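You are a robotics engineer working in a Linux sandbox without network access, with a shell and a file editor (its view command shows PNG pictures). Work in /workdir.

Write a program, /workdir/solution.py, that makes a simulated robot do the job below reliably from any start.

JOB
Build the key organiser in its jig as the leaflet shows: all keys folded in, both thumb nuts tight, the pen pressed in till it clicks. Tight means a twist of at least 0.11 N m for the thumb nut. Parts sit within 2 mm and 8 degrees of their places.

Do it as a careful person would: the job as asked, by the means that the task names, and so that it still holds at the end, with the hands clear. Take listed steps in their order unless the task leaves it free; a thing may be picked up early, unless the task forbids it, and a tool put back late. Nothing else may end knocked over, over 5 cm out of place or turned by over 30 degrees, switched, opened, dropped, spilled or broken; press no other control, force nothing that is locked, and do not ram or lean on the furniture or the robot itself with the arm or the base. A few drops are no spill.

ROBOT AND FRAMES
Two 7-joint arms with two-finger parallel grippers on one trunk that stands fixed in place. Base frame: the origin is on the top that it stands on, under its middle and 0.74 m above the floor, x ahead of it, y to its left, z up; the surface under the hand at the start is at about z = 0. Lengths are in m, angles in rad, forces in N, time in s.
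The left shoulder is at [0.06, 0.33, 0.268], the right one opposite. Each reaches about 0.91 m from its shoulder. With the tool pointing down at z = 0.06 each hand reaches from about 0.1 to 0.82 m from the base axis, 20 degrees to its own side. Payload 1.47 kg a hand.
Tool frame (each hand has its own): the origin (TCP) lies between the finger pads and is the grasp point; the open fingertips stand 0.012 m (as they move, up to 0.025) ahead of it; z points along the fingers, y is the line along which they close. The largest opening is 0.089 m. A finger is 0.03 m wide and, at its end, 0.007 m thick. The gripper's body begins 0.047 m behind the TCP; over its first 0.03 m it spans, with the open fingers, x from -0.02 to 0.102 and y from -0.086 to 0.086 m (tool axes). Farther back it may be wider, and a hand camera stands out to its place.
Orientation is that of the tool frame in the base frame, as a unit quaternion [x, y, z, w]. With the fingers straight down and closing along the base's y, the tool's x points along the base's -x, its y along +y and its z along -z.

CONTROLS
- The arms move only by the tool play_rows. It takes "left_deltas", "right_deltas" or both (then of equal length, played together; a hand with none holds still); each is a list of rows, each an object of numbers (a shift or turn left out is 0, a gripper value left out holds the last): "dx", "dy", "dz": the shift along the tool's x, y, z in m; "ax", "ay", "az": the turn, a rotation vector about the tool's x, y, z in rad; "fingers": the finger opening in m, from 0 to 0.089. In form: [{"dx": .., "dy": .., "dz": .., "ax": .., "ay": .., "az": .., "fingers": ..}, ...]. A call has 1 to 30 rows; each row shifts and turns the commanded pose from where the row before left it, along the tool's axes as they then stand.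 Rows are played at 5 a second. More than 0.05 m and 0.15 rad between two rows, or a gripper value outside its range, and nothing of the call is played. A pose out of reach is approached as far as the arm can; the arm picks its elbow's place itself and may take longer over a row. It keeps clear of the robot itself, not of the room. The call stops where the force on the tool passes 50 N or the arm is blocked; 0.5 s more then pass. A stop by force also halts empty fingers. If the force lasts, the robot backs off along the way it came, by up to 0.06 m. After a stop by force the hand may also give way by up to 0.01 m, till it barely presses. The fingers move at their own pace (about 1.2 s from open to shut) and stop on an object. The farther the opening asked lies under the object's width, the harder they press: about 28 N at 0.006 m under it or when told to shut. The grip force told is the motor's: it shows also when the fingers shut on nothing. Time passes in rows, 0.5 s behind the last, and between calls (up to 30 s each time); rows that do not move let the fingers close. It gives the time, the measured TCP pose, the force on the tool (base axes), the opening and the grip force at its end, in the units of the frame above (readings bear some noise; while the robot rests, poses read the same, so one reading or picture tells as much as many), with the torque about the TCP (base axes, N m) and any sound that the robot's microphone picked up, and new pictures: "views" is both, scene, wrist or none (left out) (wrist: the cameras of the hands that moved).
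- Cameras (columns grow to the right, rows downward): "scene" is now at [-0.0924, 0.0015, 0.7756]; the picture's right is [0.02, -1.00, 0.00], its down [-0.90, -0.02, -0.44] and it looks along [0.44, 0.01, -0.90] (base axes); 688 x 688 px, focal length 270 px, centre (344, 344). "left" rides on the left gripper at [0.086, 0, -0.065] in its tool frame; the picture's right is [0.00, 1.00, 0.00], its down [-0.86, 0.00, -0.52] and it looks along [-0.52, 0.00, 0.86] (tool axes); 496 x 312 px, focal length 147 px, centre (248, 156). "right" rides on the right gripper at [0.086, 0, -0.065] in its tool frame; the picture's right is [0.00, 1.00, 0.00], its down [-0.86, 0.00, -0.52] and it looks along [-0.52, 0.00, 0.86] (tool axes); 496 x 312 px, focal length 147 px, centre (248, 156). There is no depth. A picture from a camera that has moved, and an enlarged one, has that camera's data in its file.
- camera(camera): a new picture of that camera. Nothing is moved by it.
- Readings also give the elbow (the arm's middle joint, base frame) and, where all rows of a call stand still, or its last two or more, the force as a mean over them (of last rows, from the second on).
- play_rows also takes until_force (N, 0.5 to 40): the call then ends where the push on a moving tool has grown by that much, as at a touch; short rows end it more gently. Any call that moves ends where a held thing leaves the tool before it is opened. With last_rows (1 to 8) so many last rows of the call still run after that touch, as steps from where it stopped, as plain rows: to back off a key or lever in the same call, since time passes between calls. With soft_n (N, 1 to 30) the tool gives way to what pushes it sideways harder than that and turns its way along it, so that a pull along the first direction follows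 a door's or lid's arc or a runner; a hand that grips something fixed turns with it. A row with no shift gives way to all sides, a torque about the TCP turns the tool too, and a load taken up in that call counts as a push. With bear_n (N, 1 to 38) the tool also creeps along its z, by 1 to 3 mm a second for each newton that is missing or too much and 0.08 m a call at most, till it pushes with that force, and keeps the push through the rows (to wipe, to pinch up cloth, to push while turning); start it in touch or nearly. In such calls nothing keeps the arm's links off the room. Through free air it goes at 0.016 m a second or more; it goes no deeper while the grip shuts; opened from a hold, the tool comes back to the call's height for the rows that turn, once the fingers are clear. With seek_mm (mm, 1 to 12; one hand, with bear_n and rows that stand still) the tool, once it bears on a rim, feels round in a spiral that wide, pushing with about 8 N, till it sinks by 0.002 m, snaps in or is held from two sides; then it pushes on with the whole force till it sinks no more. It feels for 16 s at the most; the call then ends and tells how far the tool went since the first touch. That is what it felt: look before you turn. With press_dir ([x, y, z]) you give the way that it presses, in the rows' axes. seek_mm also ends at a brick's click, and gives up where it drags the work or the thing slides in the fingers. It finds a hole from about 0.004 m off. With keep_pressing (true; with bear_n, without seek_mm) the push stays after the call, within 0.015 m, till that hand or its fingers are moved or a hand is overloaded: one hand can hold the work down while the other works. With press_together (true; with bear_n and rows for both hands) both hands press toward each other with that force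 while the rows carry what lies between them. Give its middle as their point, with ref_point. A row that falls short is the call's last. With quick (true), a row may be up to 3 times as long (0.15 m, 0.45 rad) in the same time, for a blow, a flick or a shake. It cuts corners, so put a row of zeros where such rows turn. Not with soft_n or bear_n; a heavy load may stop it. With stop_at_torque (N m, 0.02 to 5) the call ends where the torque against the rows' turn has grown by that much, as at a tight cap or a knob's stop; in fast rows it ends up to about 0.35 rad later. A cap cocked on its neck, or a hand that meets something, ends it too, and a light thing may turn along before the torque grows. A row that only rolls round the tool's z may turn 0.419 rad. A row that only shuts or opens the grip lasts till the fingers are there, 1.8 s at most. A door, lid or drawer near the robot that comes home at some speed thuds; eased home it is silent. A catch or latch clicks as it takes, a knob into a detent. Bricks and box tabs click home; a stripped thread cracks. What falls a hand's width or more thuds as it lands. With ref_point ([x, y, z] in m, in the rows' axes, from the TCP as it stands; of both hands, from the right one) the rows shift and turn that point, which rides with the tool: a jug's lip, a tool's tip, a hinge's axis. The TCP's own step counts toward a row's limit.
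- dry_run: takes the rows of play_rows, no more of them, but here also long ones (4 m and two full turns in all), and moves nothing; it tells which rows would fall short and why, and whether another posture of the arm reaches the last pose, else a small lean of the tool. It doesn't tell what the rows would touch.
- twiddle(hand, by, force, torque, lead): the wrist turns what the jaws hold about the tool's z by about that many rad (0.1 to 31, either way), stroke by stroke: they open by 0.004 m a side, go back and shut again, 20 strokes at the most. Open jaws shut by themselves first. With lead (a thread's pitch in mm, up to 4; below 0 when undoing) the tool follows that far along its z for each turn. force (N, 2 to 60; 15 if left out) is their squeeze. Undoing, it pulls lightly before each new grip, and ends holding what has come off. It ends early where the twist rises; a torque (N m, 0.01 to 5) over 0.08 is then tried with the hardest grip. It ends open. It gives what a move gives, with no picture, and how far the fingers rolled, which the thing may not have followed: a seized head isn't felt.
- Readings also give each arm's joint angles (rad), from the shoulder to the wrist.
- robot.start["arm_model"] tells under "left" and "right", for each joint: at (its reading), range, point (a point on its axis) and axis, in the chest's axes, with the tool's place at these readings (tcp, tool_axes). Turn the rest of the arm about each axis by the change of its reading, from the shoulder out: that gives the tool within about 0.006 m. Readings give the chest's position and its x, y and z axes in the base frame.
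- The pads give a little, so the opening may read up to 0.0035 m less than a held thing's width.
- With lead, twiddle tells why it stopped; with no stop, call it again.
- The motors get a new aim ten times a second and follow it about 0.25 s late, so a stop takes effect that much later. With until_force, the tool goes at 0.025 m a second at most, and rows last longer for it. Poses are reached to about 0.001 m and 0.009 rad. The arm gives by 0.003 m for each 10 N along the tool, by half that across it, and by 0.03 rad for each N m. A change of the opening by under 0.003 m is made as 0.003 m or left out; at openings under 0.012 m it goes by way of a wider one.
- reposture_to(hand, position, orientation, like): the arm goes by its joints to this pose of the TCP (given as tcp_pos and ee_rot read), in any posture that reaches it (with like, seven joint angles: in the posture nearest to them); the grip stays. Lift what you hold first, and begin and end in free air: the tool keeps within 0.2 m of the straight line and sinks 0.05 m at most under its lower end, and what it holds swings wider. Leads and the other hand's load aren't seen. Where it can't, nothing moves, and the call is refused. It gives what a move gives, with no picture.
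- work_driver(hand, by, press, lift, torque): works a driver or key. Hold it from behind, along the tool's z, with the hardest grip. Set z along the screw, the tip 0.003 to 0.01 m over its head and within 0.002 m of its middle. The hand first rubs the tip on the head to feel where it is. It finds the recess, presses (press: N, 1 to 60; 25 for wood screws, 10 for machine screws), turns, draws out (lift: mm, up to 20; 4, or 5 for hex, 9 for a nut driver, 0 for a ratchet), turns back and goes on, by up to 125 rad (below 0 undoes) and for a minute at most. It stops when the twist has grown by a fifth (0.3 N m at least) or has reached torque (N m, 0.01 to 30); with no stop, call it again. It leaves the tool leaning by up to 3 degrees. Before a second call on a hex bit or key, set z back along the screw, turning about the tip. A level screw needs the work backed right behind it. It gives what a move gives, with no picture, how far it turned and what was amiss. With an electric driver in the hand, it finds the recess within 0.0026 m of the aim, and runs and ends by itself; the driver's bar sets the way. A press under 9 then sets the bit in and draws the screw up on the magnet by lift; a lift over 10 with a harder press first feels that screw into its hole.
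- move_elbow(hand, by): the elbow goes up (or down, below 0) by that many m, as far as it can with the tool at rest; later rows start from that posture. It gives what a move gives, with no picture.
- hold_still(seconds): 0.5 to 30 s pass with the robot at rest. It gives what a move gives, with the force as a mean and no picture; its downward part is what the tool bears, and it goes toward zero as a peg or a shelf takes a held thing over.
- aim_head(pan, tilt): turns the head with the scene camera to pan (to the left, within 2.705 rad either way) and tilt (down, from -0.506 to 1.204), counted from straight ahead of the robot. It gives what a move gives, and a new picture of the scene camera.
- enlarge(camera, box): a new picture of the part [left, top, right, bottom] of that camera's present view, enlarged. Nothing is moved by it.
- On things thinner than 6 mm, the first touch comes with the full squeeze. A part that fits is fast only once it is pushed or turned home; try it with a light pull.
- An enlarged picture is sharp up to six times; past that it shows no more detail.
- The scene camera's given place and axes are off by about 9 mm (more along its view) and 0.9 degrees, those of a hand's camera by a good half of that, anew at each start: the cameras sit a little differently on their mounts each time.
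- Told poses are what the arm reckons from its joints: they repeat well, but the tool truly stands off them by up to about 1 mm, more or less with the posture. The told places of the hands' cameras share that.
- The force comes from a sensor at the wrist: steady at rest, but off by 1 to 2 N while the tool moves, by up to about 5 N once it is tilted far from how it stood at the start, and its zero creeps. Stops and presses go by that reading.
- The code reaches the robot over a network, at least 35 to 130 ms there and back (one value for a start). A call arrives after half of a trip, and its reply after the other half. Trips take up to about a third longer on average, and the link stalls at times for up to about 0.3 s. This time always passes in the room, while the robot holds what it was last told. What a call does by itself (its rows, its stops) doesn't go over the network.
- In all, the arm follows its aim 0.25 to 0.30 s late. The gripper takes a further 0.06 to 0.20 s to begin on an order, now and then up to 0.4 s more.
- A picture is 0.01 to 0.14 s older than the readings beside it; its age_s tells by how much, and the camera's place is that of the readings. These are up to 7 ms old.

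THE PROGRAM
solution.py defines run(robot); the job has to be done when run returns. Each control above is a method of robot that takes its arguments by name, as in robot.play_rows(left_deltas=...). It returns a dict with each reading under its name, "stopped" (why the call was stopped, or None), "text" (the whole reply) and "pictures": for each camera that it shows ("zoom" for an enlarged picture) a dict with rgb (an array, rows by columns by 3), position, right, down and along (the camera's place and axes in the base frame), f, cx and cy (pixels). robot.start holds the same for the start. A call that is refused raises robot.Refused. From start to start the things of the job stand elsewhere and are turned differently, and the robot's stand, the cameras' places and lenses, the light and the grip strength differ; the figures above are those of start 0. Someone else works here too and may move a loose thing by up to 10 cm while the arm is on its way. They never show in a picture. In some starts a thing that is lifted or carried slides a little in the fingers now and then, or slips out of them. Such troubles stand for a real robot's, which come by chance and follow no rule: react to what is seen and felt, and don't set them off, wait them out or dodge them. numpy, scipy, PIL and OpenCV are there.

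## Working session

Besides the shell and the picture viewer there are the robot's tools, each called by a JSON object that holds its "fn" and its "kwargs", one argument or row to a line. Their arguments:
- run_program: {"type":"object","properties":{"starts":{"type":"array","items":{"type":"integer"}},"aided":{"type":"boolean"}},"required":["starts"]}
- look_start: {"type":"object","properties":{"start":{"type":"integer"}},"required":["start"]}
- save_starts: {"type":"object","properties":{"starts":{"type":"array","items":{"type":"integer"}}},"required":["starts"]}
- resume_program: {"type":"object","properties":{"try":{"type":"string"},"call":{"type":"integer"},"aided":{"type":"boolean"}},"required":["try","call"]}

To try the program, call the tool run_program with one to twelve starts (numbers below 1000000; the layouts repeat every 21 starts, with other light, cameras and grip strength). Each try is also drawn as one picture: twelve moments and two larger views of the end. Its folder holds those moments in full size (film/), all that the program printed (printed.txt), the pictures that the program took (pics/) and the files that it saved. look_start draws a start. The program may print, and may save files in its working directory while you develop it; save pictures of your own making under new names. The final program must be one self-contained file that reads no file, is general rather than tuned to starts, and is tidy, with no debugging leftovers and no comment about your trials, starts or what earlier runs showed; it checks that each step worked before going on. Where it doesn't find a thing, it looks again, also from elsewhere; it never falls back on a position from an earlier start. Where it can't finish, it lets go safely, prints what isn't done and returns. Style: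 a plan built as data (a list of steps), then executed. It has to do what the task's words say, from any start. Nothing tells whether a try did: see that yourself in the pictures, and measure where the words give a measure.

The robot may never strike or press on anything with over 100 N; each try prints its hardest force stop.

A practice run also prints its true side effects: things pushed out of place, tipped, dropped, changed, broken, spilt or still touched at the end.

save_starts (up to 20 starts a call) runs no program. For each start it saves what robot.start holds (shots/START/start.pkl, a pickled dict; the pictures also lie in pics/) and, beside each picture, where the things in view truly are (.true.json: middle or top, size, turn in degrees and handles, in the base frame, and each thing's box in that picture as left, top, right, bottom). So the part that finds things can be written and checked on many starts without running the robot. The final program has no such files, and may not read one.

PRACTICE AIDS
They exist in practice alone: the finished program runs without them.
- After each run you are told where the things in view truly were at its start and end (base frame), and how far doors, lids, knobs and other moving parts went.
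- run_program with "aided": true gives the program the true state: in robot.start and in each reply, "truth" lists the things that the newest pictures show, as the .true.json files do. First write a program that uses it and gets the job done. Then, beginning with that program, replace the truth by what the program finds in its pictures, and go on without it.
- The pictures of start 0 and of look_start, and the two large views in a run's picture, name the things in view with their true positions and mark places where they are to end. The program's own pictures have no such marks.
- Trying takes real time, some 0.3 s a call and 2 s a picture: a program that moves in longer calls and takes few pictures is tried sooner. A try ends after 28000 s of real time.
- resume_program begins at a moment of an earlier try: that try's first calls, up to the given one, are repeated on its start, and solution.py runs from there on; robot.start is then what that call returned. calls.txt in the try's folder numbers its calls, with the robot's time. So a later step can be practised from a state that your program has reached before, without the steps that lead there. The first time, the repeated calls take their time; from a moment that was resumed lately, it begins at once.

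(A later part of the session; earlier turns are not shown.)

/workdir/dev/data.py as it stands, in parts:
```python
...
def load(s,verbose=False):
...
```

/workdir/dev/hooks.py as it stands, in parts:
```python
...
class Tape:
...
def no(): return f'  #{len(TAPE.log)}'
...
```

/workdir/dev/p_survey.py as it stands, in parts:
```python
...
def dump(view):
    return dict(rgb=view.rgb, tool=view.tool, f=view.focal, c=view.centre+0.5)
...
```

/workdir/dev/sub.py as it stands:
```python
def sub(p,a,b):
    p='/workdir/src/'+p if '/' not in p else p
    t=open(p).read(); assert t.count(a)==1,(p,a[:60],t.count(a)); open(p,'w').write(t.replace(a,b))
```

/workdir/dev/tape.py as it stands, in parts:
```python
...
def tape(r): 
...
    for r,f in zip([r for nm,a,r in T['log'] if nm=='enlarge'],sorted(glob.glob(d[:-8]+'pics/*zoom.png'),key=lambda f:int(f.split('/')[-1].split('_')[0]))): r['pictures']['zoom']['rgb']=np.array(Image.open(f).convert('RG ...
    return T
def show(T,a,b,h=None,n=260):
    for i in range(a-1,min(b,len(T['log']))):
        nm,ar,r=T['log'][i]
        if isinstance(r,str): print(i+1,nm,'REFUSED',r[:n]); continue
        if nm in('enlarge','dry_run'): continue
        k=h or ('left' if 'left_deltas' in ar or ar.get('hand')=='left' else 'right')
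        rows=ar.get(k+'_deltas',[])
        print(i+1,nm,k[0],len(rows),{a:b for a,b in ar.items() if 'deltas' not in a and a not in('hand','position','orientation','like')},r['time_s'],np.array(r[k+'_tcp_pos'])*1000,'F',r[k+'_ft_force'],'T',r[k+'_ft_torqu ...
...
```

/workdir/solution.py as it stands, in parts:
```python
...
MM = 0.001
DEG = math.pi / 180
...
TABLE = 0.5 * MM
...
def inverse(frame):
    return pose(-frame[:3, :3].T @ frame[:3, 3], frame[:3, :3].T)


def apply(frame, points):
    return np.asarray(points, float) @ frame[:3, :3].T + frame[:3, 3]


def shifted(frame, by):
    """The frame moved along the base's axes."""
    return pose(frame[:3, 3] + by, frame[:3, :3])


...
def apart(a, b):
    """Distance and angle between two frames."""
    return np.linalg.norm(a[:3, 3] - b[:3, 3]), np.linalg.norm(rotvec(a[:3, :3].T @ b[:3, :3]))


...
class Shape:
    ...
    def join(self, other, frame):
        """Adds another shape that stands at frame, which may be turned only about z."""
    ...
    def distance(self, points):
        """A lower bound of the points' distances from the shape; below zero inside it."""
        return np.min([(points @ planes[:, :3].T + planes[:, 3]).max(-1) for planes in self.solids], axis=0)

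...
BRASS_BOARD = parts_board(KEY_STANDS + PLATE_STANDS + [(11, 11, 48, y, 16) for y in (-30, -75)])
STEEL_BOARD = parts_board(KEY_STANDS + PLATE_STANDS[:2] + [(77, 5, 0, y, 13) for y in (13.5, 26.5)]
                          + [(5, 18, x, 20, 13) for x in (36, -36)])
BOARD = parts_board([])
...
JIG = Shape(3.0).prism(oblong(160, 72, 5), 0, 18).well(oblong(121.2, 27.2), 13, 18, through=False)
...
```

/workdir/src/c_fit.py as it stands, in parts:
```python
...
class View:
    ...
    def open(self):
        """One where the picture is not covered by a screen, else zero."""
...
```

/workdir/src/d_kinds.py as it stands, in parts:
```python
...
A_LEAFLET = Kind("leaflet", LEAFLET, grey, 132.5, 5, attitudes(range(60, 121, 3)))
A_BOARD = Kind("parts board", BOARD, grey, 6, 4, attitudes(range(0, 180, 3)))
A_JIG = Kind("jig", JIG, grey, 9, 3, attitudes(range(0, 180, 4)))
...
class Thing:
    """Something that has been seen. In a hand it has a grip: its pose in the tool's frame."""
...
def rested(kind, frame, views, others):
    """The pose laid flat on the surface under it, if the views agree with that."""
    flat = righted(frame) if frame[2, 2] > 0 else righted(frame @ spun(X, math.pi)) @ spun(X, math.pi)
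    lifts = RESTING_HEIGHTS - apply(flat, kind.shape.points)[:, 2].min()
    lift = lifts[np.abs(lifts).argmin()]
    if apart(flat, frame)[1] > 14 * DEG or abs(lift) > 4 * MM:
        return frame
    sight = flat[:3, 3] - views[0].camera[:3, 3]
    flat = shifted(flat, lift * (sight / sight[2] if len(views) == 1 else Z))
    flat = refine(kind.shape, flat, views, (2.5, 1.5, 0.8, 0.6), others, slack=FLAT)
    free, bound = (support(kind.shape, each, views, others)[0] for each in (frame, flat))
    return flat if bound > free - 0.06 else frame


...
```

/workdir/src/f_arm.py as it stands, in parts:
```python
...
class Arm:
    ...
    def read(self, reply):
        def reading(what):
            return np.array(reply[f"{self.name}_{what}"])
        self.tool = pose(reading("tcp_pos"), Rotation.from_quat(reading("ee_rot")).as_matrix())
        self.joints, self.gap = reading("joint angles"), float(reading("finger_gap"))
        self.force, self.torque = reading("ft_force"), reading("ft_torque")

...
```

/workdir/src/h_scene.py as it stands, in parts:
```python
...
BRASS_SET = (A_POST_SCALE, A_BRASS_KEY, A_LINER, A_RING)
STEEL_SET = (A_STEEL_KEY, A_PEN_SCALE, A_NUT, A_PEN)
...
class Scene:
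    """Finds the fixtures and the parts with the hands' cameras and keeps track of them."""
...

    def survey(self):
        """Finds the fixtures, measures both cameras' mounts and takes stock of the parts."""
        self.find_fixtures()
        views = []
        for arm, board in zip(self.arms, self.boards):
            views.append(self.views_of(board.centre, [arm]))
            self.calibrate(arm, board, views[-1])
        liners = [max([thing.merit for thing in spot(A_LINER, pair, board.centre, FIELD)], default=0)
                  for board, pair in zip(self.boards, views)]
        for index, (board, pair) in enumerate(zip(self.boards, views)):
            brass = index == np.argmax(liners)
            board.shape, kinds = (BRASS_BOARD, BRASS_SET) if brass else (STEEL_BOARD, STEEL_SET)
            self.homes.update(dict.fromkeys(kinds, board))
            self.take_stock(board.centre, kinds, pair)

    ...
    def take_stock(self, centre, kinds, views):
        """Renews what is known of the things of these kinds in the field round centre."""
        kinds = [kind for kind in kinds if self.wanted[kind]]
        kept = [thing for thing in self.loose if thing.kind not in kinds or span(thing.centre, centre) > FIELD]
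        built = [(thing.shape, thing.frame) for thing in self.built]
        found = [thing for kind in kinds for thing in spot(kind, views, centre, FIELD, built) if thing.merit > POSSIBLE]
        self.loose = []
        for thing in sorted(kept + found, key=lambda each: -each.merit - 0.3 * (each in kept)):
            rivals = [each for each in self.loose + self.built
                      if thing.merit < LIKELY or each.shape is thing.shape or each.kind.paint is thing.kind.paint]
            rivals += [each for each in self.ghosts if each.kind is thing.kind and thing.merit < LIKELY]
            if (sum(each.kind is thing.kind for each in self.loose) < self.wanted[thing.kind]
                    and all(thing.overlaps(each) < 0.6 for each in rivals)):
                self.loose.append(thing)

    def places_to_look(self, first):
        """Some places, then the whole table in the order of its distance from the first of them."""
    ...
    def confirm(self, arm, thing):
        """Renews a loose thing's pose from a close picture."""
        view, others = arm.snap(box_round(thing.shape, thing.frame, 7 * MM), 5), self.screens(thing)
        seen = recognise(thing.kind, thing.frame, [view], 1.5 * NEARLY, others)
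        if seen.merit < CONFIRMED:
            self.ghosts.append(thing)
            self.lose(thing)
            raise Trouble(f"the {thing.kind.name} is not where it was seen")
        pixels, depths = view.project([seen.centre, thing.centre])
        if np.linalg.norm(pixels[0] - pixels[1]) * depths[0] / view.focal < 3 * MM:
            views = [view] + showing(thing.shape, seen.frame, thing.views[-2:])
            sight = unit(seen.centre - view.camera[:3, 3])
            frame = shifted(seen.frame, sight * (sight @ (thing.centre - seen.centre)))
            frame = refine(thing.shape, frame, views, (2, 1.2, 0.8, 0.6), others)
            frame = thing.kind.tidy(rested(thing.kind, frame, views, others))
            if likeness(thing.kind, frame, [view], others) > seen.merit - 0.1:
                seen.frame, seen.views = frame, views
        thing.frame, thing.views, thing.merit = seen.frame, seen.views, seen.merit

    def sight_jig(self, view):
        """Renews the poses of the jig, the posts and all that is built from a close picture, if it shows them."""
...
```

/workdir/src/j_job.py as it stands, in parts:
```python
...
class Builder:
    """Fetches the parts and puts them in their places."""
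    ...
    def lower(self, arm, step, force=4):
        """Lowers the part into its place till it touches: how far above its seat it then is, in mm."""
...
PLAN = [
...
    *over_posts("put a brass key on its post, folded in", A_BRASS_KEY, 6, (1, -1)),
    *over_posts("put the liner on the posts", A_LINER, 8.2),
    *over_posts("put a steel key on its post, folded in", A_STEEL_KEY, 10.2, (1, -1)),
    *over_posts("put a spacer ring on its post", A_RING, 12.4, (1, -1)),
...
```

```bash
cd /workdir && cat src/j_job.py dev/hooks.py dev/tape.py dev/sub.py dev/build.py dev/all.py
```

```text
# ---------------------------------------------------------------- the work

TIGHT, THREAD_LEAD = 0.13, 0.8
ATTEMPTS = 3


class Builder:
    """Fetches the parts and puts them in their places."""

    def __init__(self, robot, plan):
        self.arms = []
        self.arms += [Arm(robot, name, self.arms) for name in ("left", "right")]
        self.mover = Mover(self.arms)
        self.scene = Scene(self.arms, self.mover, [step.kind for step in plan])

    def do(self, step):
        """Does a step, trying again where something goes amiss, and tells if it is done."""
        for _ in range(ATTEMPTS):
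            try:
                arm = next((arm for arm in self.arms if arm.held), None) or self.fetch(step)
                step.method(self, arm, step)
                return True
            except Dropped as dropped:
                print(dropped)
                self.scene.lose(dropped.thing)
            except Trouble as trouble:
                print(trouble)
        return False

    def seats(self, step):
        """The equal poses of a step's part in its place."""
        base = self.scene.jig.frame @ BASE_IN_JIG if self.scene.base is None else self.scene.base
        return [base @ step.seat @ spin for spin in step.kind.turns]

    # ---- getting a part into a hand

    def fetch(self, step):
        """Gets the step's part into a hand in a hold that lets it go to its place: that arm."""
        for _ in range(4):
            arm, use = self.pick(self.scene.find(step.kind), step)
            if use != LAY:
                return self.hand_over(arm) if use == PASS else arm
            self.lay_down(arm)
        raise Trouble(f"the {step.kind.name} could not be brought into a good hold")

    def pick(self, thing, step):
        arm = chosen = None
        for _ in range(4):
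            options = options_for(thing, self.scene.solids(thing))
            if not options:
                self.scene.lose(thing)
                raise Trouble(f"there is no room to take the {thing.kind.name}")
            near = [option for option in options if chosen and option.use == chosen.use and option.cost < chosen.cost + 1
                    and np.less(apart(option.tool, chosen.tool), (20 * MM, 14 * DEG)).all()]
            if near and options[0].cost > near[0].cost - 3:
                self.take(arm, thing, near[0])
                return arm, near[0].use
            arm, chosen = self.go_over(options, step)
            if abs(arm.gap - chosen.hold.opening) > 3 * MM:
                arm.grip(chosen.hold.opening)
            self.scene.confirm(arm, thing)
        raise Trouble(f"the {thing.kind.name} looks different each time")

    def go_over(self, options, step):
        """Brings a hand above the best of the options that it can carry through: the arm and the option."""
        options = options[:70]
        costs = np.array([[option.cost for option in options]] * 2)
        direct = [index for index, option in enumerate(options) if option.use == FIT]
        seats = self.seats(step)[::1 + len(step.kind.turns) // 5]
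        for arm, row in zip(self.arms, costs):
            if direct:
                ends = np.array([[seat @ options[index].hold.tool] for index in direct for seat in seats])
                row[direct] += self.mover.postures(arm, ends)[1].reshape(len(direct), -1).min(1)
        stranded = [options[index]._replace(use=LAY) for index in direct]
        costs = np.c_[costs, np.array([[option.cost + 5 for option in stranded]] * 2)]
        options = options + stranded
        chains = [[hoisted(option.tool @ slid(z=-40 * MM)), option.tool @ slid(z=-14 * MM), option.tool] for option in options]
        arm, index = self.mover.go_to_best(chains, costs)
        return arm, options[index]

    def take(self, arm, thing, option):
        """Closes the hand on a thing and lifts it."""
        hold = option.hold
        trim = arm.reach(option.tool @ slid(z=-14 * MM), gap=hold.opening)
        goal = shifted(option.tool, trim) @ slid(z=option.on_floor * 2.5 * MM)
        touched = arm.feel(goal, 3)
        short = (inverse(arm.tool) @ option.tool)[2, 3]
        if touched and short > 2.5 * MM:
            arm.move(option.tool @ slid(z=-20 * MM))
            self.scene.lose(thing)
            raise Trouble(f"the fingers met something on their way to the {thing.kind.name}")
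        self.close_on(arm, thing, hold)
        self.scene.loose.remove(thing)
        arm.move(shifted(arm.aim, 12 * MM * Z), stride=6 * MM)
        self.mover.rise(arm)

    def close_on(self, arm, thing, hold):
        arm.grip(0)
        if abs(arm.gap - hold.width + 1 * MM) > 4 * MM:
            arm.grip(hold.opening)
            arm.move(arm.aim @ slid(z=-20 * MM))
            self.scene.lose(thing)
            raise Trouble(f"the fingers did not close on the {thing.kind.name} as they should")
        thing.grip, thing.width = inverse(arm.tool) @ thing.frame, hold.width
        thing.grip[1, 3] -= (thing.grip @ hold.tool)[1, 3]
        arm.held = thing

    def sight_held(self, arm, view):
        """Renews the grip of the thing in the hand from a picture."""
        thing, own = arm.held, view.seen_from(view.tool)
        spread = np.array([4 * MM, 0.7 * MM, 3 * MM, 2 * DEG, 8 * DEG, 5 * DEG])
        slack = np.array([5 * MM, 0.5 * MM, 0.7 * MM, 1.5 * DEG, 5 * DEG, 5 * DEG])
        starts = [thing.grip, search(thing.shape, thing.kind.paint, [thing.grip], [own], spread)]
        grips = [refine(thing.shape, start, [own], (4, 2.5, 1.5, 0.8, 0.6), prior=start, slack=slack) for start in starts]
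        merits = [likeness(thing.kind, grip, [own]) for grip in grips]
        if max(merits) < POSSIBLE:
            self.lay_down(arm)
            raise Trouble(f"the {thing.kind.name} does not sit in the fingers as it should")
        thing.grip = grips[int(merits[1] > merits[0] + 0.08)]
        thing.frame = view.tool @ thing.grip

    def lay_down(self, arm):
        """Sets the thing in the hand down on a free spot of the table, as upright as may be."""
        thing = arm.held
        frame, _ = laid(thing, thing.grip)
        reach = np.linalg.norm(thing.shape.points - thing.shape.middle, axis=1).max()
        spots = np.array([(x, y, 10 * MM) for x in np.arange(0.2, 0.42, 0.02) for y in np.arange(-0.5, 0.5, 0.02)])
        solids = self.scene.solids() + [(each.shape, each.frame) for each in self.mover.standing]
        room = np.min([shape.distance(apply(inverse(where), spots)) for shape, where in solids], axis=0) - reach
        prices = 6 * shortfall(room, 55 * MM) + 3 * np.linalg.norm(spots - (0.33, arm.chain.shoulder[1] / 4, 0), axis=1)
        chains, costs = [], []
        for index in np.argsort(prices)[:12:2]:
            for yaw in np.arange(12) * 30 * DEG:
                place = level(spots[index] * (1, 1, 0), yaw) @ shifted(frame, -apply(frame, thing.shape.middle) * (1, 1, 0))
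                tool = place @ inverse(thing.grip)
                chains.append([hoisted(tool, thing), shifted(tool, 8 * MM * Z), tool])
                costs.append(prices[index] + 50 * shortfall(clearances(hand(thing.width, thing.width + 13 * MM),
                                                                       [shifted(tool, 3 * MM * Z)], solids)[0], 2 * MM))
        _, index = self.mover.go_to_best(chains, costs, [arm])
        arm.move(chains[index][1])
        arm.feel(shifted(chains[index][2], -4 * MM * Z), 2.5)
        arm.let_go(thing.width + 13 * MM)
        arm.move(arm.aim @ slid(z=-20 * MM))
        self.mover.rise(arm)
        if tilt_of(thing.frame) < 40 * DEG:
            thing.frame = righted(thing.frame)
        thing.frame = thing.kind.tidy(shifted(thing.frame, Z * (TABLE - apply(thing.frame, thing.shape.points)[:, 2].min())))
        thing.views = []
        self.scene.loose.append(thing)

    def hand_over(self, giver):
        """Passes the thing to the other hand, which takes it as it must be held: that arm."""
        raise Trouble("no hand-over yet")

    # ---- putting a part in its place

    def present(self, arm, step):
        """Holds the part beside and above its place and sees both in one picture: the tool's pose for that place."""
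        thing, scene = arm.held, self.scene
        for _ in range(3):
            chains, costs = [], []
            for seat in self.seats(step):
                goal = seat @ inverse(thing.grip)
                above = hoisted(shifted(goal, (step.entry + 16) * MM * Z), thing)
                hidden, tool = min((self.hindrance(arm, above @ slid(x * MM, y * MM)) + math.hypot(x, y) / 150, (x, y))
                                   for x in (0, -20, -40) for y in (0, 25, -25, 36, -36))
                chains.append([hoisted(above @ slid(*np.array(tool) * MM), thing), shifted(goal, step.entry * MM * Z), goal])
                costs.append(hidden)
            self.mover.go_to_best(chains, costs, [arm])
            view = arm.snap(np.vstack([box_round(JIG, scene.jig.frame, 2 * MM), box_round(thing.shape, thing.frame, 4 * MM)]), 4)
            self.sight_held(arm, view)
            if scene.sight_jig(view):
                return self.goal_for(arm, step)
            print("the jig is not where it was")
            scene.find_jig()
        raise Trouble("the jig cannot be made out from near")

    def hindrance(self, arm, tool):
        """The share of the posts' tops that the camera would not see from this pose."""
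        base = self.scene.jig.frame @ BASE_IN_JIG
        points = apply(base, POSTS.skin[POSTS.skin[:, 2] > 22 * MM][::3])
        return 3 * (1 - arm.sight(tool).shows(points, [(arm.held.shape, tool @ arm.held.grip)], 15).mean())

    def goal_for(self, arm, step):
        thing = arm.held
        seat = min(self.seats(step), key=lambda each: apart(each, thing.frame)[1])
        if thing.kind.round:
            seat = pose(seat[:3, 3], righted(thing.frame)[:3, :3])
        return seat @ inverse(thing.grip)

    def lower(self, arm, step, force=4):
        """Lowers the part into its place till it touches: how far above its seat it then is, in mm."""
        goal = self.present(arm, step)
        arm.move(shifted(goal, (step.entry + 12) * MM * Z))
        trim = arm.reach(shifted(goal, (step.entry + 3) * MM * Z))
        arm.feel(shifted(goal, trim - 2 * MM * Z), force)
        if (arm.tool[2, 3] - goal[2, 3]) / MM > step.entry - 4 and step.method is Builder.slide_on:
            print("   first", (arm.tool[:3, 3] - goal[:3, 3]) / MM)
            print("   ", arm.play([{}] * 2, bear_n=6, seek_mm=3, press_dir=(-arm.tool[2, :3]).tolist())["text"][:200])
            arm.aim = arm.tool
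        return (arm.tool[2, 3] - goal[2, 3]) / MM

    def release(self, arm, step):
        """Opens the hand, draws it back and checks in a picture that the part lies in its place."""
        thing = arm.let_go(arm.held.width + 10 * MM)
        arm.move(arm.aim @ slid(z=-12 * MM), hoisted(arm.aim @ slid(z=-45 * MM)))
        self.check(arm, step, thing)

    def check(self, arm, step, thing):
        scene = self.scene
        view = arm.snap(box_round(JIG, scene.jig.frame, 2 * MM), 4)
        seat = min(self.seats(step), key=lambda each: apart(each, thing.frame)[1])
        thing.seat, thing.frame = inverse(scene.base) @ seat, seat
        scene.built.append(thing)
        scene.wanted[thing.kind] -= 1
        scene.sight_jig(view)
        seen = recognise(thing.kind, thing.frame, [view], NEARLY)
        print("   seen", round(seen.merit, 2), (offset_of(seen.frame, thing.frame) / ([MM] * 3 + [DEG] * 3)).round(1))

    def drop_in(self, arm, step):
        """For the post scale, which goes into the pocket as far as the fingers let it and sinks the rest."""
        if self.lower(arm, step, 3) > step.entry - 1.2:
            arm.move(shifted(arm.aim, 10 * MM * Z))
            raise Trouble("the post scale caught on the pocket's rim")
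        self.release(arm, step)

    def slide_on(self, arm, step):
        """For parts that go down over the posts."""
        if self.lower(arm, step) > step.entry - 4:
            arm.move(shifted(arm.aim, 10 * MM * Z))
            raise Trouble(f"the {step.kind.name} missed the post")
        self.release(arm, step)

    def screw_on(self, arm, step):
        print("   nut height", self.lower(arm, step, 3))
        thing, arm.held = arm.held, None
        for _ in range(5):
            reply = arm.call("twiddle", hand=arm.name, by=31, force=25, torque=TIGHT, lead=THREAD_LEAD)
            print(reply["text"][:400], (arm.tool @ thing.grip)[2, 3] - self.seats(step)[0][2, 3])
            if reply["stopped"]:
                break
        arm.held = thing
        self.release(arm, step)

    def press_in(self, arm, step):
        print("   pen height", self.lower(arm, step, 3))
        reply = arm.play(arm.rows([shifted(arm.aim, -12 * MM * Z)], 2 * MM), until_force=25)
        print(reply["text"], (arm.tool @ arm.held.grip)[2, 3] - self.seats(step)[0][2, 3])
        self.release(arm, step)

    def finish(self):
        """Sets down what is still held and takes both hands clear."""
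        for arm in self.arms:
            try:
                if arm.held:
                    self.lay_down(arm)
                arm.move(shifted(arm.aim, Z * max(0.15 - arm.aim[2, 3], 0.001)))
            except (Trouble, Dropped) as trouble:
                print(trouble)


# ---------------------------------------------------------------- the plan

Step = namedtuple("Step", "words kind seat entry method")


def seat_at(post, height):
    """A pose on the post scale, in mm: on one of its posts with x pointing inward, or (post 0) in its middle."""
    return level(np.array([post * POST_AT, 0, height]) * MM, math.pi * (post > 0))


def over_posts(words, kind, height, posts=(0,)):
    return [Step(words, kind, seat_at(post, height), POST_TOP - height, Builder.slide_on) for post in posts]


PLAN = [
    Step("lay the post scale in the jig's pocket", A_POST_SCALE, seat_at(0, 0), 5, Builder.drop_in),
    *over_posts("put a brass key on its post, folded in", A_BRASS_KEY, 6, (1, -1)),
    *over_posts("put the liner on the posts", A_LINER, 8.2),
    *over_posts("put a steel key on its post, folded in", A_STEEL_KEY, 10.2, (1, -1)),
    *over_posts("put a spacer ring on its post", A_RING, 12.4, (1, -1)),
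    *over_posts("put the pen scale on the posts, slot up", A_PEN_SCALE, 15.4),
    *[Step("screw a thumb nut on tight", A_NUT, seat_at(post, 29.4), 8.6, Builder.screw_on) for post in (1, -1)],
    Step("press the pen in till it clicks", A_PEN, seat_at(0, 21.9), 4.5, Builder.press_in),
]


def run(robot):
    builder, left = Builder(robot, PLAN), list(PLAN)
    try:
        builder.scene.survey()
        while left and builder.do(left[0]):
            print("done:", left.pop(0).words)
    except Trouble as trouble:
        print(trouble)
    builder.finish()
    for step in left:
        print("NOT DONE:", step.words)
# dev only: records every reply, can replay a recording, prints diagnostics
import pickle, time, traceback, os, zlib
np.set_printoptions(precision=2, suppress=True, linewidth=200)
REPLAY = None  # (path, number of calls)
U6 = np.array([MM] * 3 + [DEG] * 3)
class Tape:
    def __init__(s, robot, old=None, upto=0):
        s.robot, s.log, s.old, s.upto = robot, [], old, upto
        s.Refused = robot.Refused
        s.start = old['start'] if old else robot.start
        s.truth = []
    def __getattr__(s, name):
        def f(**a):
            n = len(s.log)
            if s.old and n < s.upto:
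                nm, _, r = s.old['log'][n]
                if nm != name: raise SystemExit(f'replay differs at call {n + 1}: {nm} vs {name}')
            else:
                try: r = getattr(s.robot, name)(**a)
                except s.Refused as e: r = str(e)
            s.log.append((name, a, r))
            if isinstance(r, str): print(f'  #{n + 1} {name} refused: {r[:200]}'); raise s.Refused(r)
            if r.get('truth'): s.truth = r['truth']
            if r.get('stopped') and 'until_force' not in a: print(f'  #{n + 1} {name} stopped: {r["stopped"]}')
            for k in r:
                if 'sound' in k and r[k]: print(f'  #{n + 1} sound: {r[k]}')
            return r
        return f
TAPE = None
def wrap(cls, name, after):
    f = getattr(cls, name)
    def g(*a, **k):
        r = f(*a, **k); after(r, *a, **k); return r
    setattr(cls, name, g)
def no(): return f'  #{len(TAPE.log)}'
def brief(t): return f'{t.kind.name[:7]} {t.merit:.2f} {(t.centre * 1000).round().astype(int).tolist()} t{tilt_of(t.frame) / DEG:.0f}'
wrap(Scene, 'find_fixtures', lambda r, s: print(no(), 'fixtures', [brief(t) for t in [s.jig] + s.boards + s.mover.standing]))
wrap(Scene, 'take_stock', lambda r, s, c, kinds, v: print(no(), 'stock', [brief(t) for t in s.loose if t.kind in kinds]))
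wrap(Scene, 'confirm', lambda r, s, arm, t: print(no(), 'confirm', arm.name, brief(t), len(t.views)))
wrap(Builder, 'go_over', lambda r, s, *a: print(no(), 'over', r[0].name, r[1].use, f'cost {r[1].cost:.1f} w{r[1].hold.width / MM:.0f} lean{math.acos(min(1, -r[1].tool[2, 2])) / DEG:.0f}', 'floor' * bool(r[1].on_floor), r[0].joints))
wrap(Builder, 'close_on', lambda r, s, arm, t, h: print(no(), f'closed gap {arm.gap / MM:.1f} F', arm.force, 'grip-plan', offset_of(t.grip, inverse(h.tool)) / U6))
_sh = Builder.sight_held
def sight_held(s, arm, view):
    before = arm.held.grip; _sh(s, arm, view)
    print(no(), 'held', offset_of(arm.held.grip, before) / U6, f'{likeness(arm.held.kind, arm.held.frame, [view]):.2f} gap {arm.gap / MM:.1f}')
Builder.sight_held = sight_held
_sj = Scene.sight_jig
def sight_jig(s, view):
    before = s.jig.frame; r = _sj(s, view)
    print(no(), 'jig', r, offset_of(s.jig.frame, before) / U6, f'z{s.jig.frame[2, 3] / MM:.1f} sup {support(JIG, s.jig.frame, [view], s.screens())[0]:.2f}',
          *(('posts', (inverse(s.jig.frame) @ s.base)[:2, 3] / MM, round(yaw_of(inverse(s.jig.frame) @ s.base) / DEG, 2), np.round(support(POSTS, s.base, [view], s.screens(s.built[0])), 2)) if s.built and r else ()))
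    return r
Scene.sight_jig = sight_jig
wrap(Builder, 'lower', lambda r, s, arm, step, *a: print(no(), f'lowered to {r:.1f} of {step.entry:.1f} F', arm.force, 'off', (inverse(s.scene.base @ step.seat) @ arm.held.frame)[:2, 3] / MM, f't={TAPE.log[-1][2]["time_s"]}'))
_run = run
def run(robot):
    global TAPE
    TAPE = Tape(robot, *((pickle.load(open(REPLAY[0], 'rb')), REPLAY[1]) if REPLAY else ()))
    t = time.process_time()
    try: _run(TAPE)
    except BaseException: traceback.print_exc(); print(traceback.format_exc()[-1500:])
    finally:
        print('calls', len(TAPE.log), 'cpu', round(time.process_time() - t))
        if not getattr(robot, 'offline', 0): 
            for nm, a, r in TAPE.log:
                if nm == 'enlarge': r['pictures']['zoom']['rgb'] = None
            pickle.dump(dict(start=TAPE.start, log=TAPE.log), open('tape.pkl', 'wb'))
exec(open('/workdir/dev/all.py').read())
def tape(r): 
    d=glob.glob(f'/workdir/runs/{r}*/tape.pkl')[0]; T=pickle.load(open(d,'rb'))
    for r,f in zip([r for nm,a,r in T['log'] if nm=='enlarge'],sorted(glob.glob(d[:-8]+'pics/*zoom.png'),key=lambda f:int(f.split('/')[-1].split('_')[0]))): r['pictures']['zoom']['rgb']=np.array(Image.open(f).convert('RGB'))
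    return T
def show(T,a,b,h=None,n=260):
    for i in range(a-1,min(b,len(T['log']))):
        nm,ar,r=T['log'][i]
        if isinstance(r,str): print(i+1,nm,'REFUSED',r[:n]); continue
        if nm in('enlarge','dry_run'): continue
        k=h or ('left' if 'left_deltas' in ar or ar.get('hand')=='left' else 'right')
        rows=ar.get(k+'_deltas',[])
        print(i+1,nm,k[0],len(rows),{a:b for a,b in ar.items() if 'deltas' not in a and a not in('hand','position','orientation','like')},r['time_s'],np.array(r[k+'_tcp_pos'])*1000,'F',r[k+'_ft_force'],'T',r[k+'_ft_torque'],'g',round(r[k+'_finger_gap']*1000,1),(r['stopped'] or '')[:n])
def pics(T,idx,k=1): return [cv2.resize(T['log'][i-1][2]['pictures']['zoom']['rgb'],None,fx=k,fy=k,interpolation=cv2.INTER_AREA) for i in idx]
def sub(p,a,b):
    p='/workdir/src/'+p if '/' not in p else p
    t=open(p).read(); assert t.count(a)==1,(p,a[:60],t.count(a)); open(p,'w').write(t.replace(a,b))
import sys,glob
# python3 dev/build.py [probe.py] : concatenates src (without the main when a probe is given) into solution.py
files=sorted(glob.glob('/workdir/src/*.py'))
text=''.join(open(f).read() for f in files)
for extra in sys.argv[1:]: text+='\n\n'+open(extra).read()
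open('/workdir/solution.py','w').write(text)
compile(text,'solution.py','exec'); print(len(text.splitlines()),'lines')
import glob,pickle,json,time,sys
for _f in sorted(glob.glob('/workdir/src/*.py')): exec(compile(open(_f).read(),_f,'exec'))
from PIL import Image
np.set_printoptions(precision=3,suppress=True,linewidth=200)
def draw(view,items,k=1,others=()):
    im=cv2.resize(view.rgb,None,fx=k,fy=k,interpolation=cv2.INTER_CUBIC if k>=1 else cv2.INTER_AREA)
    for sh,fr in items:
        t=trace(sh,fr,view,others)
        for p,r in zip(t.pixels,t.rim): cv2.circle(im,tuple(((p+0.5)*k*16-8).astype(int)),10,(0,255,0) if r else (255,255,0),-1,cv2.LINE_AA,4)
    return im
def sheet(ims,cols,out='/workdir/pics/m.png'):
    H=max(i.shape[0] for i in ims);W=max(i.shape[1] for i in ims); m=np.zeros((H*math.ceil(len(ims)/cols),W*cols,3),'u1')
    for n,i in enumerate(ims):
        if i.ndim==2: i=np.dstack([(i*255).clip(0,255).astype('u1')]*3)
        m[n//cols*H:,n%cols*W:][:i.shape[0],:i.shape[1]]=i
    Image.fromarray(m).save(out)
def start_of(s): return pickle.load(open(f'/workdir/shots/{s}/start.pkl','rb'))
```

```bash
cd /workdir && export OMP_NUM_THREADS=1 && cat runs/011_start0/printed.txt | cut -c1-220 && ls runs/011_start0 && python3 -c "
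exec(open('dev/tape.py').read())
T=tape('011'); show(T,60,112)
"
```

```text
  #12 fixtures ['jig 0.93 [261, 101, 10] t0', 'parts b 1.17 [333, 311, 5] t0', 'parts b 1.33 [311, -211, 5] t0', 'leaflet 0.79 [539, 117, 133] t0']
  #24 stock ['spacer  2.45 [236, 283, 18] t0', 'spacer  2.45 [281, 283, 18] t0', 'post sc 2.26 [360, 305, 31] t17', 'liner 2.23 [331, 331, 18] t0', 'brass k 2.05 [281, 359, 18] t0', 'brass k 1.89 [236, 359, 18] t0']
  #24 stock ['steel k 2.53 [281, -182, 19] t0', 'steel k 2.47 [236, -182, 19] t0', 'pen sca 2.42 [380, -210, 20] t0', 'thumb n 2.40 [198, -190, 8] t21', 'thumb n 2.11 [200, -272, 9] t52', 'pen 1.97 [331, -210, 14] t0']
  #26 over left fit cost 0.7 w26 lean17 floor [ 0.13 -0.06  0.01  2.47  0.04  1.01  1.84]
  #29 confirm left post sc 2.38 [360, 305, 30] t17 3
  #34 closed gap 26.0 F [-0.3 -0.5  0. ] grip-plan [ 0.28 -0.14  0.59  0.14 -0.22 -0.15]
  #46 held [-0.34  0.22  0.87  0.26 -0.84  0.25] 2.33 gap 26.0
  #46 jig True [-1.82 -0.17 -0.48  0.12 -0.19 -0.49] z0.0 sup 0.68
  #49 lowered to 3.0 of 5.0 F [ 0.2 -0.3  0.7] off [-0.64 -0.01] t=73.5
  #54 jig True [ 0.25 -0.29 -0.46 -0.05  0.27  0.01] z-0.4 sup 0.71 posts [-0.04 -0.05] 0.23 [  0.68 132.  ]
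   seen 2.33 [ 0.3 -0.   2.8 -0.4 -1.3 -0. ]
done: lay the post scale in the jig's pocket
  #56 over left fit cost 0.0 w22 lean0  [-0.18 -0.7  -0.03  3.06 -0.03  0.78 -1.75]
  #57 confirm left brass k 2.28 [281, 358, 17] t0 3
  #61 closed gap 22.1 F [ 0.3 -0.4 -0.1] grip-plan [ 0.2   0.03 -0.32 -0.07  0.06 -0.  ]
  #68 held [-0.38  0.12  0.72 -0.15 -1.    0.51] 1.89 gap 22.1
  #68 jig True [-0.1  -0.23  0.18 -0.05 -0.04  0.03] z-0.3 sup 0.63 posts [ 0.2  -0.18] 0.3 [  0.54 132.  ]
   first [ 0.24 -0.07 25.22]
  #72 play_rows stopped: stopped in row 2 (left hand): it sank and bears again, or is held from two sides; the commanded pose is now the measured one
    time_s: 102.7
left_tcp_pos: [0.226, 0.1359, 0.0456]
left_ee_rot: [0.925, -0.38, 0.012, 0.006]
left_ft_force: [-0.1, -0.5, -0.3]
left_mean force: [-0.83, 0.37, 3.91]
left_ft_torque: [0.07, -0.03, 0.0]

  #72 lowered to 3.3 of 26.0 F [-0.1 -0.5 -0.3] off [-1.23  0.97] t=102.7
  #77 jig True [ 0.25  0.78  0.16  0.02  0.08 -0.44] z-0.1 sup 0.69 posts [0.4  0.32] -0.3 [  0.67 120.  ]
   seen 2.17 [-0.2  0.7  0.5 -0.  -0.1  1. ]
done: put a brass key on its post, folded in
  #80 over right fit cost 1.1 w22 lean18  [ 1.32  0.79 -0.02  1.38  0.14  0.68 -0.36]
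  #82 confirm right brass k 1.97 [235, 358, 17] t0 3
  #87 closed gap 22.1 F [-0.1 -0.1  0.6] grip-plan [-0.56 -0.04 -0.22  0.13 -0.04 -0.07]
  #94 held [-0.92 -0.03  0.23 -0.41 -0.47 -0.58] 2.30 gap 22.1
  #94 jig True [-0.82  1.25 -0.57  0.08  0.12  0.22] z-0.7 sup 0.68 posts [0.38 0.3 ] -0.31 [  0.85 110.  ]
  #97 lowered to 4.6 of 26.0 F [-0.1  0.3  0.7] off [ 0.   -0.14] t=131.4
  #101 jig True [-0.27 -0.27 -0.3  -0.11 -0.11  0.11] z-1.0 sup 0.66 posts [0.52 0.07] -0.55 [  0.85 109.  ]
   seen 2.34 [ 0.6  0.1  0.6 -0.  -0.1 -0.1]
done: put a brass key on its post, folded in
  #103 over left fit cost 0.0 w26 lean0  [ 0.01 -0.46 -0.01  2.92 -0.02  0.69 -1.55]
  #106 confirm left liner 2.25 [330, 331, 17] t0 3
  #109 closed gap 26.0 F [ 0.4 -0.4  0. ] grip-plan [ 0.29  0.02  0.15 -0.06  0.12 -0.13]
  #113 reposture_to stopped: stopped (left hand): the held thing left the tool; the commanded pose is now the measured one
the liner slipped out of the fingers
  #120 stock ['liner 2.52 [271, 170, 0] t0']
there is no room to take the liner
  #127 stock ['liner 2.56 [271, 170, 0] t0']
there is no room to take the liner
NOT DONE: put the liner on the posts
NOT DONE: put a steel key on its post, folded in
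NOT DONE: put a steel key on its post, folded in
NOT DONE: put a spacer ring on its post
NOT DONE: put a spacer ring on its post
NOT DONE: put the pen scale on the posts, slot up
NOT DONE: screw a thumb nut on tight
NOT DONE: screw a thumb nut on tight
NOT DONE: press the pen in till it clicks
calls 129 cpu 61
calls.txt
film
film.png
pics
printed.txt
solution.pyTraceback (most recent call last):
  File "<string>", line 3, in <module>
    T=tape('011'); show(T,60,112)
  File "<string>", line 3, in tape
IndexError: list index out of range
```

```bash
cd /workdir && ls -la runs/010_start0 runs/011_start0 runs/009_start2 | head -60; ls runs/011_start0/pics | head -50; sed -n 60,115p runs/011_start0/calls.txt | cut -c1-200
```

```text
runs/009_start2:
total 10068
drwxr-xr-x  4 agent agent    4096 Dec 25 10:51 .
drwxr-xr-x 22 agent agent    4096 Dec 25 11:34 ..
-rw-r--r--  1 agent agent     619 Jan  1  1970 calls.txt
drwxr-xr-x  2 agent agent    4096 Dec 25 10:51 film
-rw-r--r--  1 agent agent  948204 Jan  1  1970 film.png
-rw-r--r--  1 agent agent 9294713 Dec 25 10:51 log.pkl
drwxr-xr-x  2 agent agent    4096 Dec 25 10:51 pics
-rw-r--r--  1 agent agent       0 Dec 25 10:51 printed.txt
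-rw-r--r--  1 agent agent   39962 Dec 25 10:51 solution.py

runs/010_start0:
total 1428
drwxr-xr-x  4 agent agent    4096 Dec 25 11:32 .
drwxr-xr-x 22 agent agent    4096 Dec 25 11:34 ..
-rw-r--r--  1 agent agent    2712 Jan  1  1970 calls.txt
drwxr-xr-x  2 agent agent    4096 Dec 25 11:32 film
-rw-r--r--  1 agent agent 1333736 Jan  1  1970 film.png
drwxr-xr-x  2 agent agent    4096 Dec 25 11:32 pics
-rw-r--r--  1 agent agent    3598 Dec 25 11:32 printed.txt
-rw-r--r--  1 agent agent   98702 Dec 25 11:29 solution.py

runs/011_start0:
total 1348
drwxr-xr-x  4 agent agent    4096 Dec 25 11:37 .
drwxr-xr-x 22 agent agent    4096 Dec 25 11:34 ..
-rw-r--r--  1 agent agent    2596 Jan  1  1970 calls.txt
drwxr-xr-x  2 agent agent    4096 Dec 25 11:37 film
-rw-r--r--  1 agent agent 1250737 Jan  1  1970 film.png
drwxr-xr-x  2 agent agent    4096 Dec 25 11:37 pics
-rw-r--r--  1 agent agent    3883 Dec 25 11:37 printed.txt
-rw-r--r--  1 agent agent   99143 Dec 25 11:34 solution.py
000_left.json
000_left.png
000_right.json
000_right.png
000_scene.json
000_scene.png
003_zoom.json
003_zoom.png
004_zoom.json
004_zoom.png
005_zoom.json
005_zoom.png
006_zoom.json
006_zoom.png
007_zoom.json
007_zoom.png
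008_zoom.json
008_zoom.png
009_zoom.json
009_zoom.png
010_zoom.json
010_zoom.png
011_zoom.json
011_zoom.png
012_zoom.json
012_zoom.png
015_zoom.json
015_zoom.png
016_zoom.json
016_zoom.png
018_zoom.json
018_zoom.png
019_zoom.json
019_zoom.png
022_zoom.json
022_zoom.png
023_zoom.json
023_zoom.png
025_zoom.json
025_zoom.png
026_zoom.json
026_zoom.png
031_zoom.json
031_zoom.png
032_zoom.json
032_zoom.png
044_zoom.json
044_zoom.png
045_zoom.json
045_zoom.png
60 85.0 s play_rows
61 86.4 s play_rows
62 87.4 s play_rows
63 88.4 s play_rows
64 91.2 s reposture_to
65 91.2 s dry_run
66 91.3 s enlarge
67 91.4 s enlarge
68 91.5 s enlarge
69 93.2 s play_rows
70 94.0 s play_rows
71 95.3 s play_rows
72 102.7 s play_rows
73 103.9 s play_rows
74 105.1 s play_rows
75 105.1 s enlarge
76 105.2 s enlarge
77 105.3 s enlarge
78 108.7 s reposture_to
79 111.3 s reposture_to
80 111.3 s dry_run
81 112.9 s play_rows
82 113.0 s enlarge
83 115.1 s play_rows
84 115.9 s play_rows
85 116.7 s play_rows
86 118.3 s play_rows
87 119.6 s play_rows
88 120.6 s play_rows
89 121.8 s play_rows
90 122.7 s reposture_to
91 126.4 s reposture_to
92 126.4 s dry_run
93 126.5 s enlarge
94 126.6 s enlarge
95 127.9 s play_rows
96 128.7 s play_rows
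97 131.4 s play_rows
98 132.4 s play_rows
99 133.6 s play_rows
100 133.7 s enlarge
101 133.8 s enlarge
102 138.4 s reposture_to
103 138.4 s dry_run
104 139.4 s play_rows
105 139.5 s enlarge
106 139.6 s enlarge
107 142.1 s play_rows
108 143.6 s play_rows
109 145.0 s play_rows
110 146.0 s play_rows
111 147.0 s play_rows
112 149.2 s reposture_to
113 151.8 s reposture_to
114 153.2 s reposture_to
115 153.2 s enlarge
```

```bash
cd /workdir && export OMP_NUM_THREADS=1 && python3 - <<'E'
exec(open('dev/sub.py').read())
H='/workdir/dev/hooks.py'
t=open(H).read()
a=t.index("_run = run")
t=t[:a]+'''KINDS = {k.name: k for k in (A_LEAFLET, A_BOARD, A_JIG) + BRASS_SET + STEEL_SET}
STATES = []
def pack(t): return dict(kind=t.kind.name, frame=t.frame, merit=t.merit, seat=getattr(t, 'seat', None), shape='B' if t.shape is BRASS_BOARD else 'S' if t.shape is STEEL_BOARD else None)
def unpack(d):
    t = Thing(KINDS[d['kind']], d['frame'], [], d['merit']); t.seat = d['seat']
    if d['shape']: t.shape = dict(B=BRASS_BOARD, S=STEEL_BOARD)[d['shape']]
    return t
_do = Builder.do
def do(s, step):
    c = s.scene; n = next(i for i, e in enumerate(PLAN) if e is step)
    if n < SKIP[0]: return True
    STATES.append(dict(step=n, call=len(TAPE.log) + SKIP[1], mounts=[a.mount for a in s.arms], aims=[a.aim for a in s.arms], jig=pack(c.jig), base=c.base, sides=s.mover.sides,
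                       **{k: [pack(t) for t in v] for k, v in dict(boards=c.boards, loose=c.loose, built=c.built, standing=s.mover.standing).items()}))
    return _do(s, step)
Builder.do = do
SKIP = [0, 0]
def restore(c, st):
    for a, m, aim in zip(c.arms, st['mounts'], st['aims']): a.mount, a.aim = m, aim; a.read(TAPE.robot.start)
    c.jig, c.base, c.mover.sides = unpack(st['jig']), st['base'], st['sides']
    c.boards, c.loose, c.built, c.mover.standing = ([unpack(d) for d in st[k]] for k in ('boards', 'loose', 'built', 'standing'))
    for b in c.boards: c.homes.update(dict.fromkeys(BRASS_SET if b.shape is BRASS_BOARD else STEEL_SET, b))
    for t in c.built: c.wanted[t.kind] -= 1
RESUME = None
_run = run
def run(robot):
    global TAPE
    TAPE = Tape(robot)
    if RESUME:
        TAPE.start, st = pickle.loads(zlib.decompress(RESUME))
        for p in TAPE.start['pictures'].values(): p['rgb'] = np.zeros(p['rgb'], 'u1')
        SKIP[:] = st['step'], st['call']; Scene.survey = lambda c: restore(c, st)
    t = time.process_time()
    try: _run(TAPE)
    except BaseException: print(traceback.format_exc()[-1500:])
    finally:
        print('calls', len(TAPE.log), 'cpu', round(time.process_time() - t), 'time', next((r['time_s'] for _, _, r in TAPE.log[::-1] if 'time_s' in r and not isinstance(r, str)), 0))
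        for nm, a, r in TAPE.log:
            if nm == 'enlarge' and not isinstance(r, str): r['pictures']['zoom']['rgb'] = None
        start = dict(TAPE.start); start['pictures'] = {k: dict(p, rgb=p['rgb'].shape) for k, p in start['pictures'].items()}
        pickle.dump(dict(start=start, log=TAPE.log, states=STATES), open('tape.pkl', 'wb'))
'''
t=t.replace("def no(): return f'  #{len(TAPE.log)}'","def no(): return f' #{len(TAPE.log)}'")
open(H,'w').write(t)
open('/workdir/dev/build.py','w').write('''import sys,glob,pickle,zlib
# python3 dev/build.py [hooks.py ...] [RUN_startS:STEP] : concatenates src into solution.py; RUN:STEP embeds the state for resume_program
files=sorted(glob.glob('/workdir/src/*.py'))
text=''.join(open(f).read() for f in files)
for extra in sys.argv[1:]:
    if ':' in extra:
        run,step=extra.split(':'); T=pickle.load(open(f'/workdir/runs/{run}/tape.pkl','rb'))
        st=[s for s in T['states'] if s['step']==int(step)][0]
        text+=f'\\nRESUME = {zlib.compress(pickle.dumps((T["start"],st)))!r}\\n'; print('resume',run,'call',st['call'])
    else: text+='\\n\\n'+open(extra).read()
open('/workdir/solution.py','w').write(text)
compile(text,'solution.py','exec'); print(len(text.splitlines()),'lines')
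''')

# lift sunk fits out of the surfaces
sub('h_scene.py','''    def survey(self):''','''    def unsink(self, thing):
        """Raises a thing whose fitted pose reaches a little into the table, a board or the jig."""
        slabs = [(BOARD, board.frame) for board in self.boards] + [(JIG, self.jig.frame)]
        lifts = np.arange(0, 3.5, 0.2)[:, None, None] * MM * Z
        points = apply(thing.frame, thing.shape.skin) + lifts
        rooms = [points[..., 2] - TABLE] + [shape.distance(apply(inverse(frame), points)) for shape, frame in slabs]
        for room in (np.min(rooms, axis=0), rooms[0]):
            free = np.flatnonzero(room.min(1) > -0.2 * MM)
            if len(free):
                thing.frame = shifted(thing.frame, lifts[free[0], 0])
                return

    def survey(self):''')
sub('h_scene.py','''                self.loose.append(thing)

    def places''','''                self.unsink(thing)
                self.loose.append(thing)

    def places''')
sub('h_scene.py','''        thing.frame, thing.views, thing.merit = seen.frame, seen.views, seen.merit
''','''        thing.frame, thing.views, thing.merit = seen.frame, seen.views, seen.merit
        self.unsink(thing)
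''')
sub('d_kinds.py','''    return flat if bound > free - 0.06 else frame''','''    evident = apart(flat, frame)[1] < 3 * DEG and abs(lift) < 2 * MM
    return flat if bound > free - (0.2 if evident else 0.06) else frame''')
sub('j_job.py','ATTEMPTS = 3','ATTEMPTS = 4')
sub('j_job.py','def lower(self, arm, step, force=4):','def lower(self, arm, step, force=5):')
E
python3 dev/build.py dev/hooks.py
```

```text
2001 lines
```

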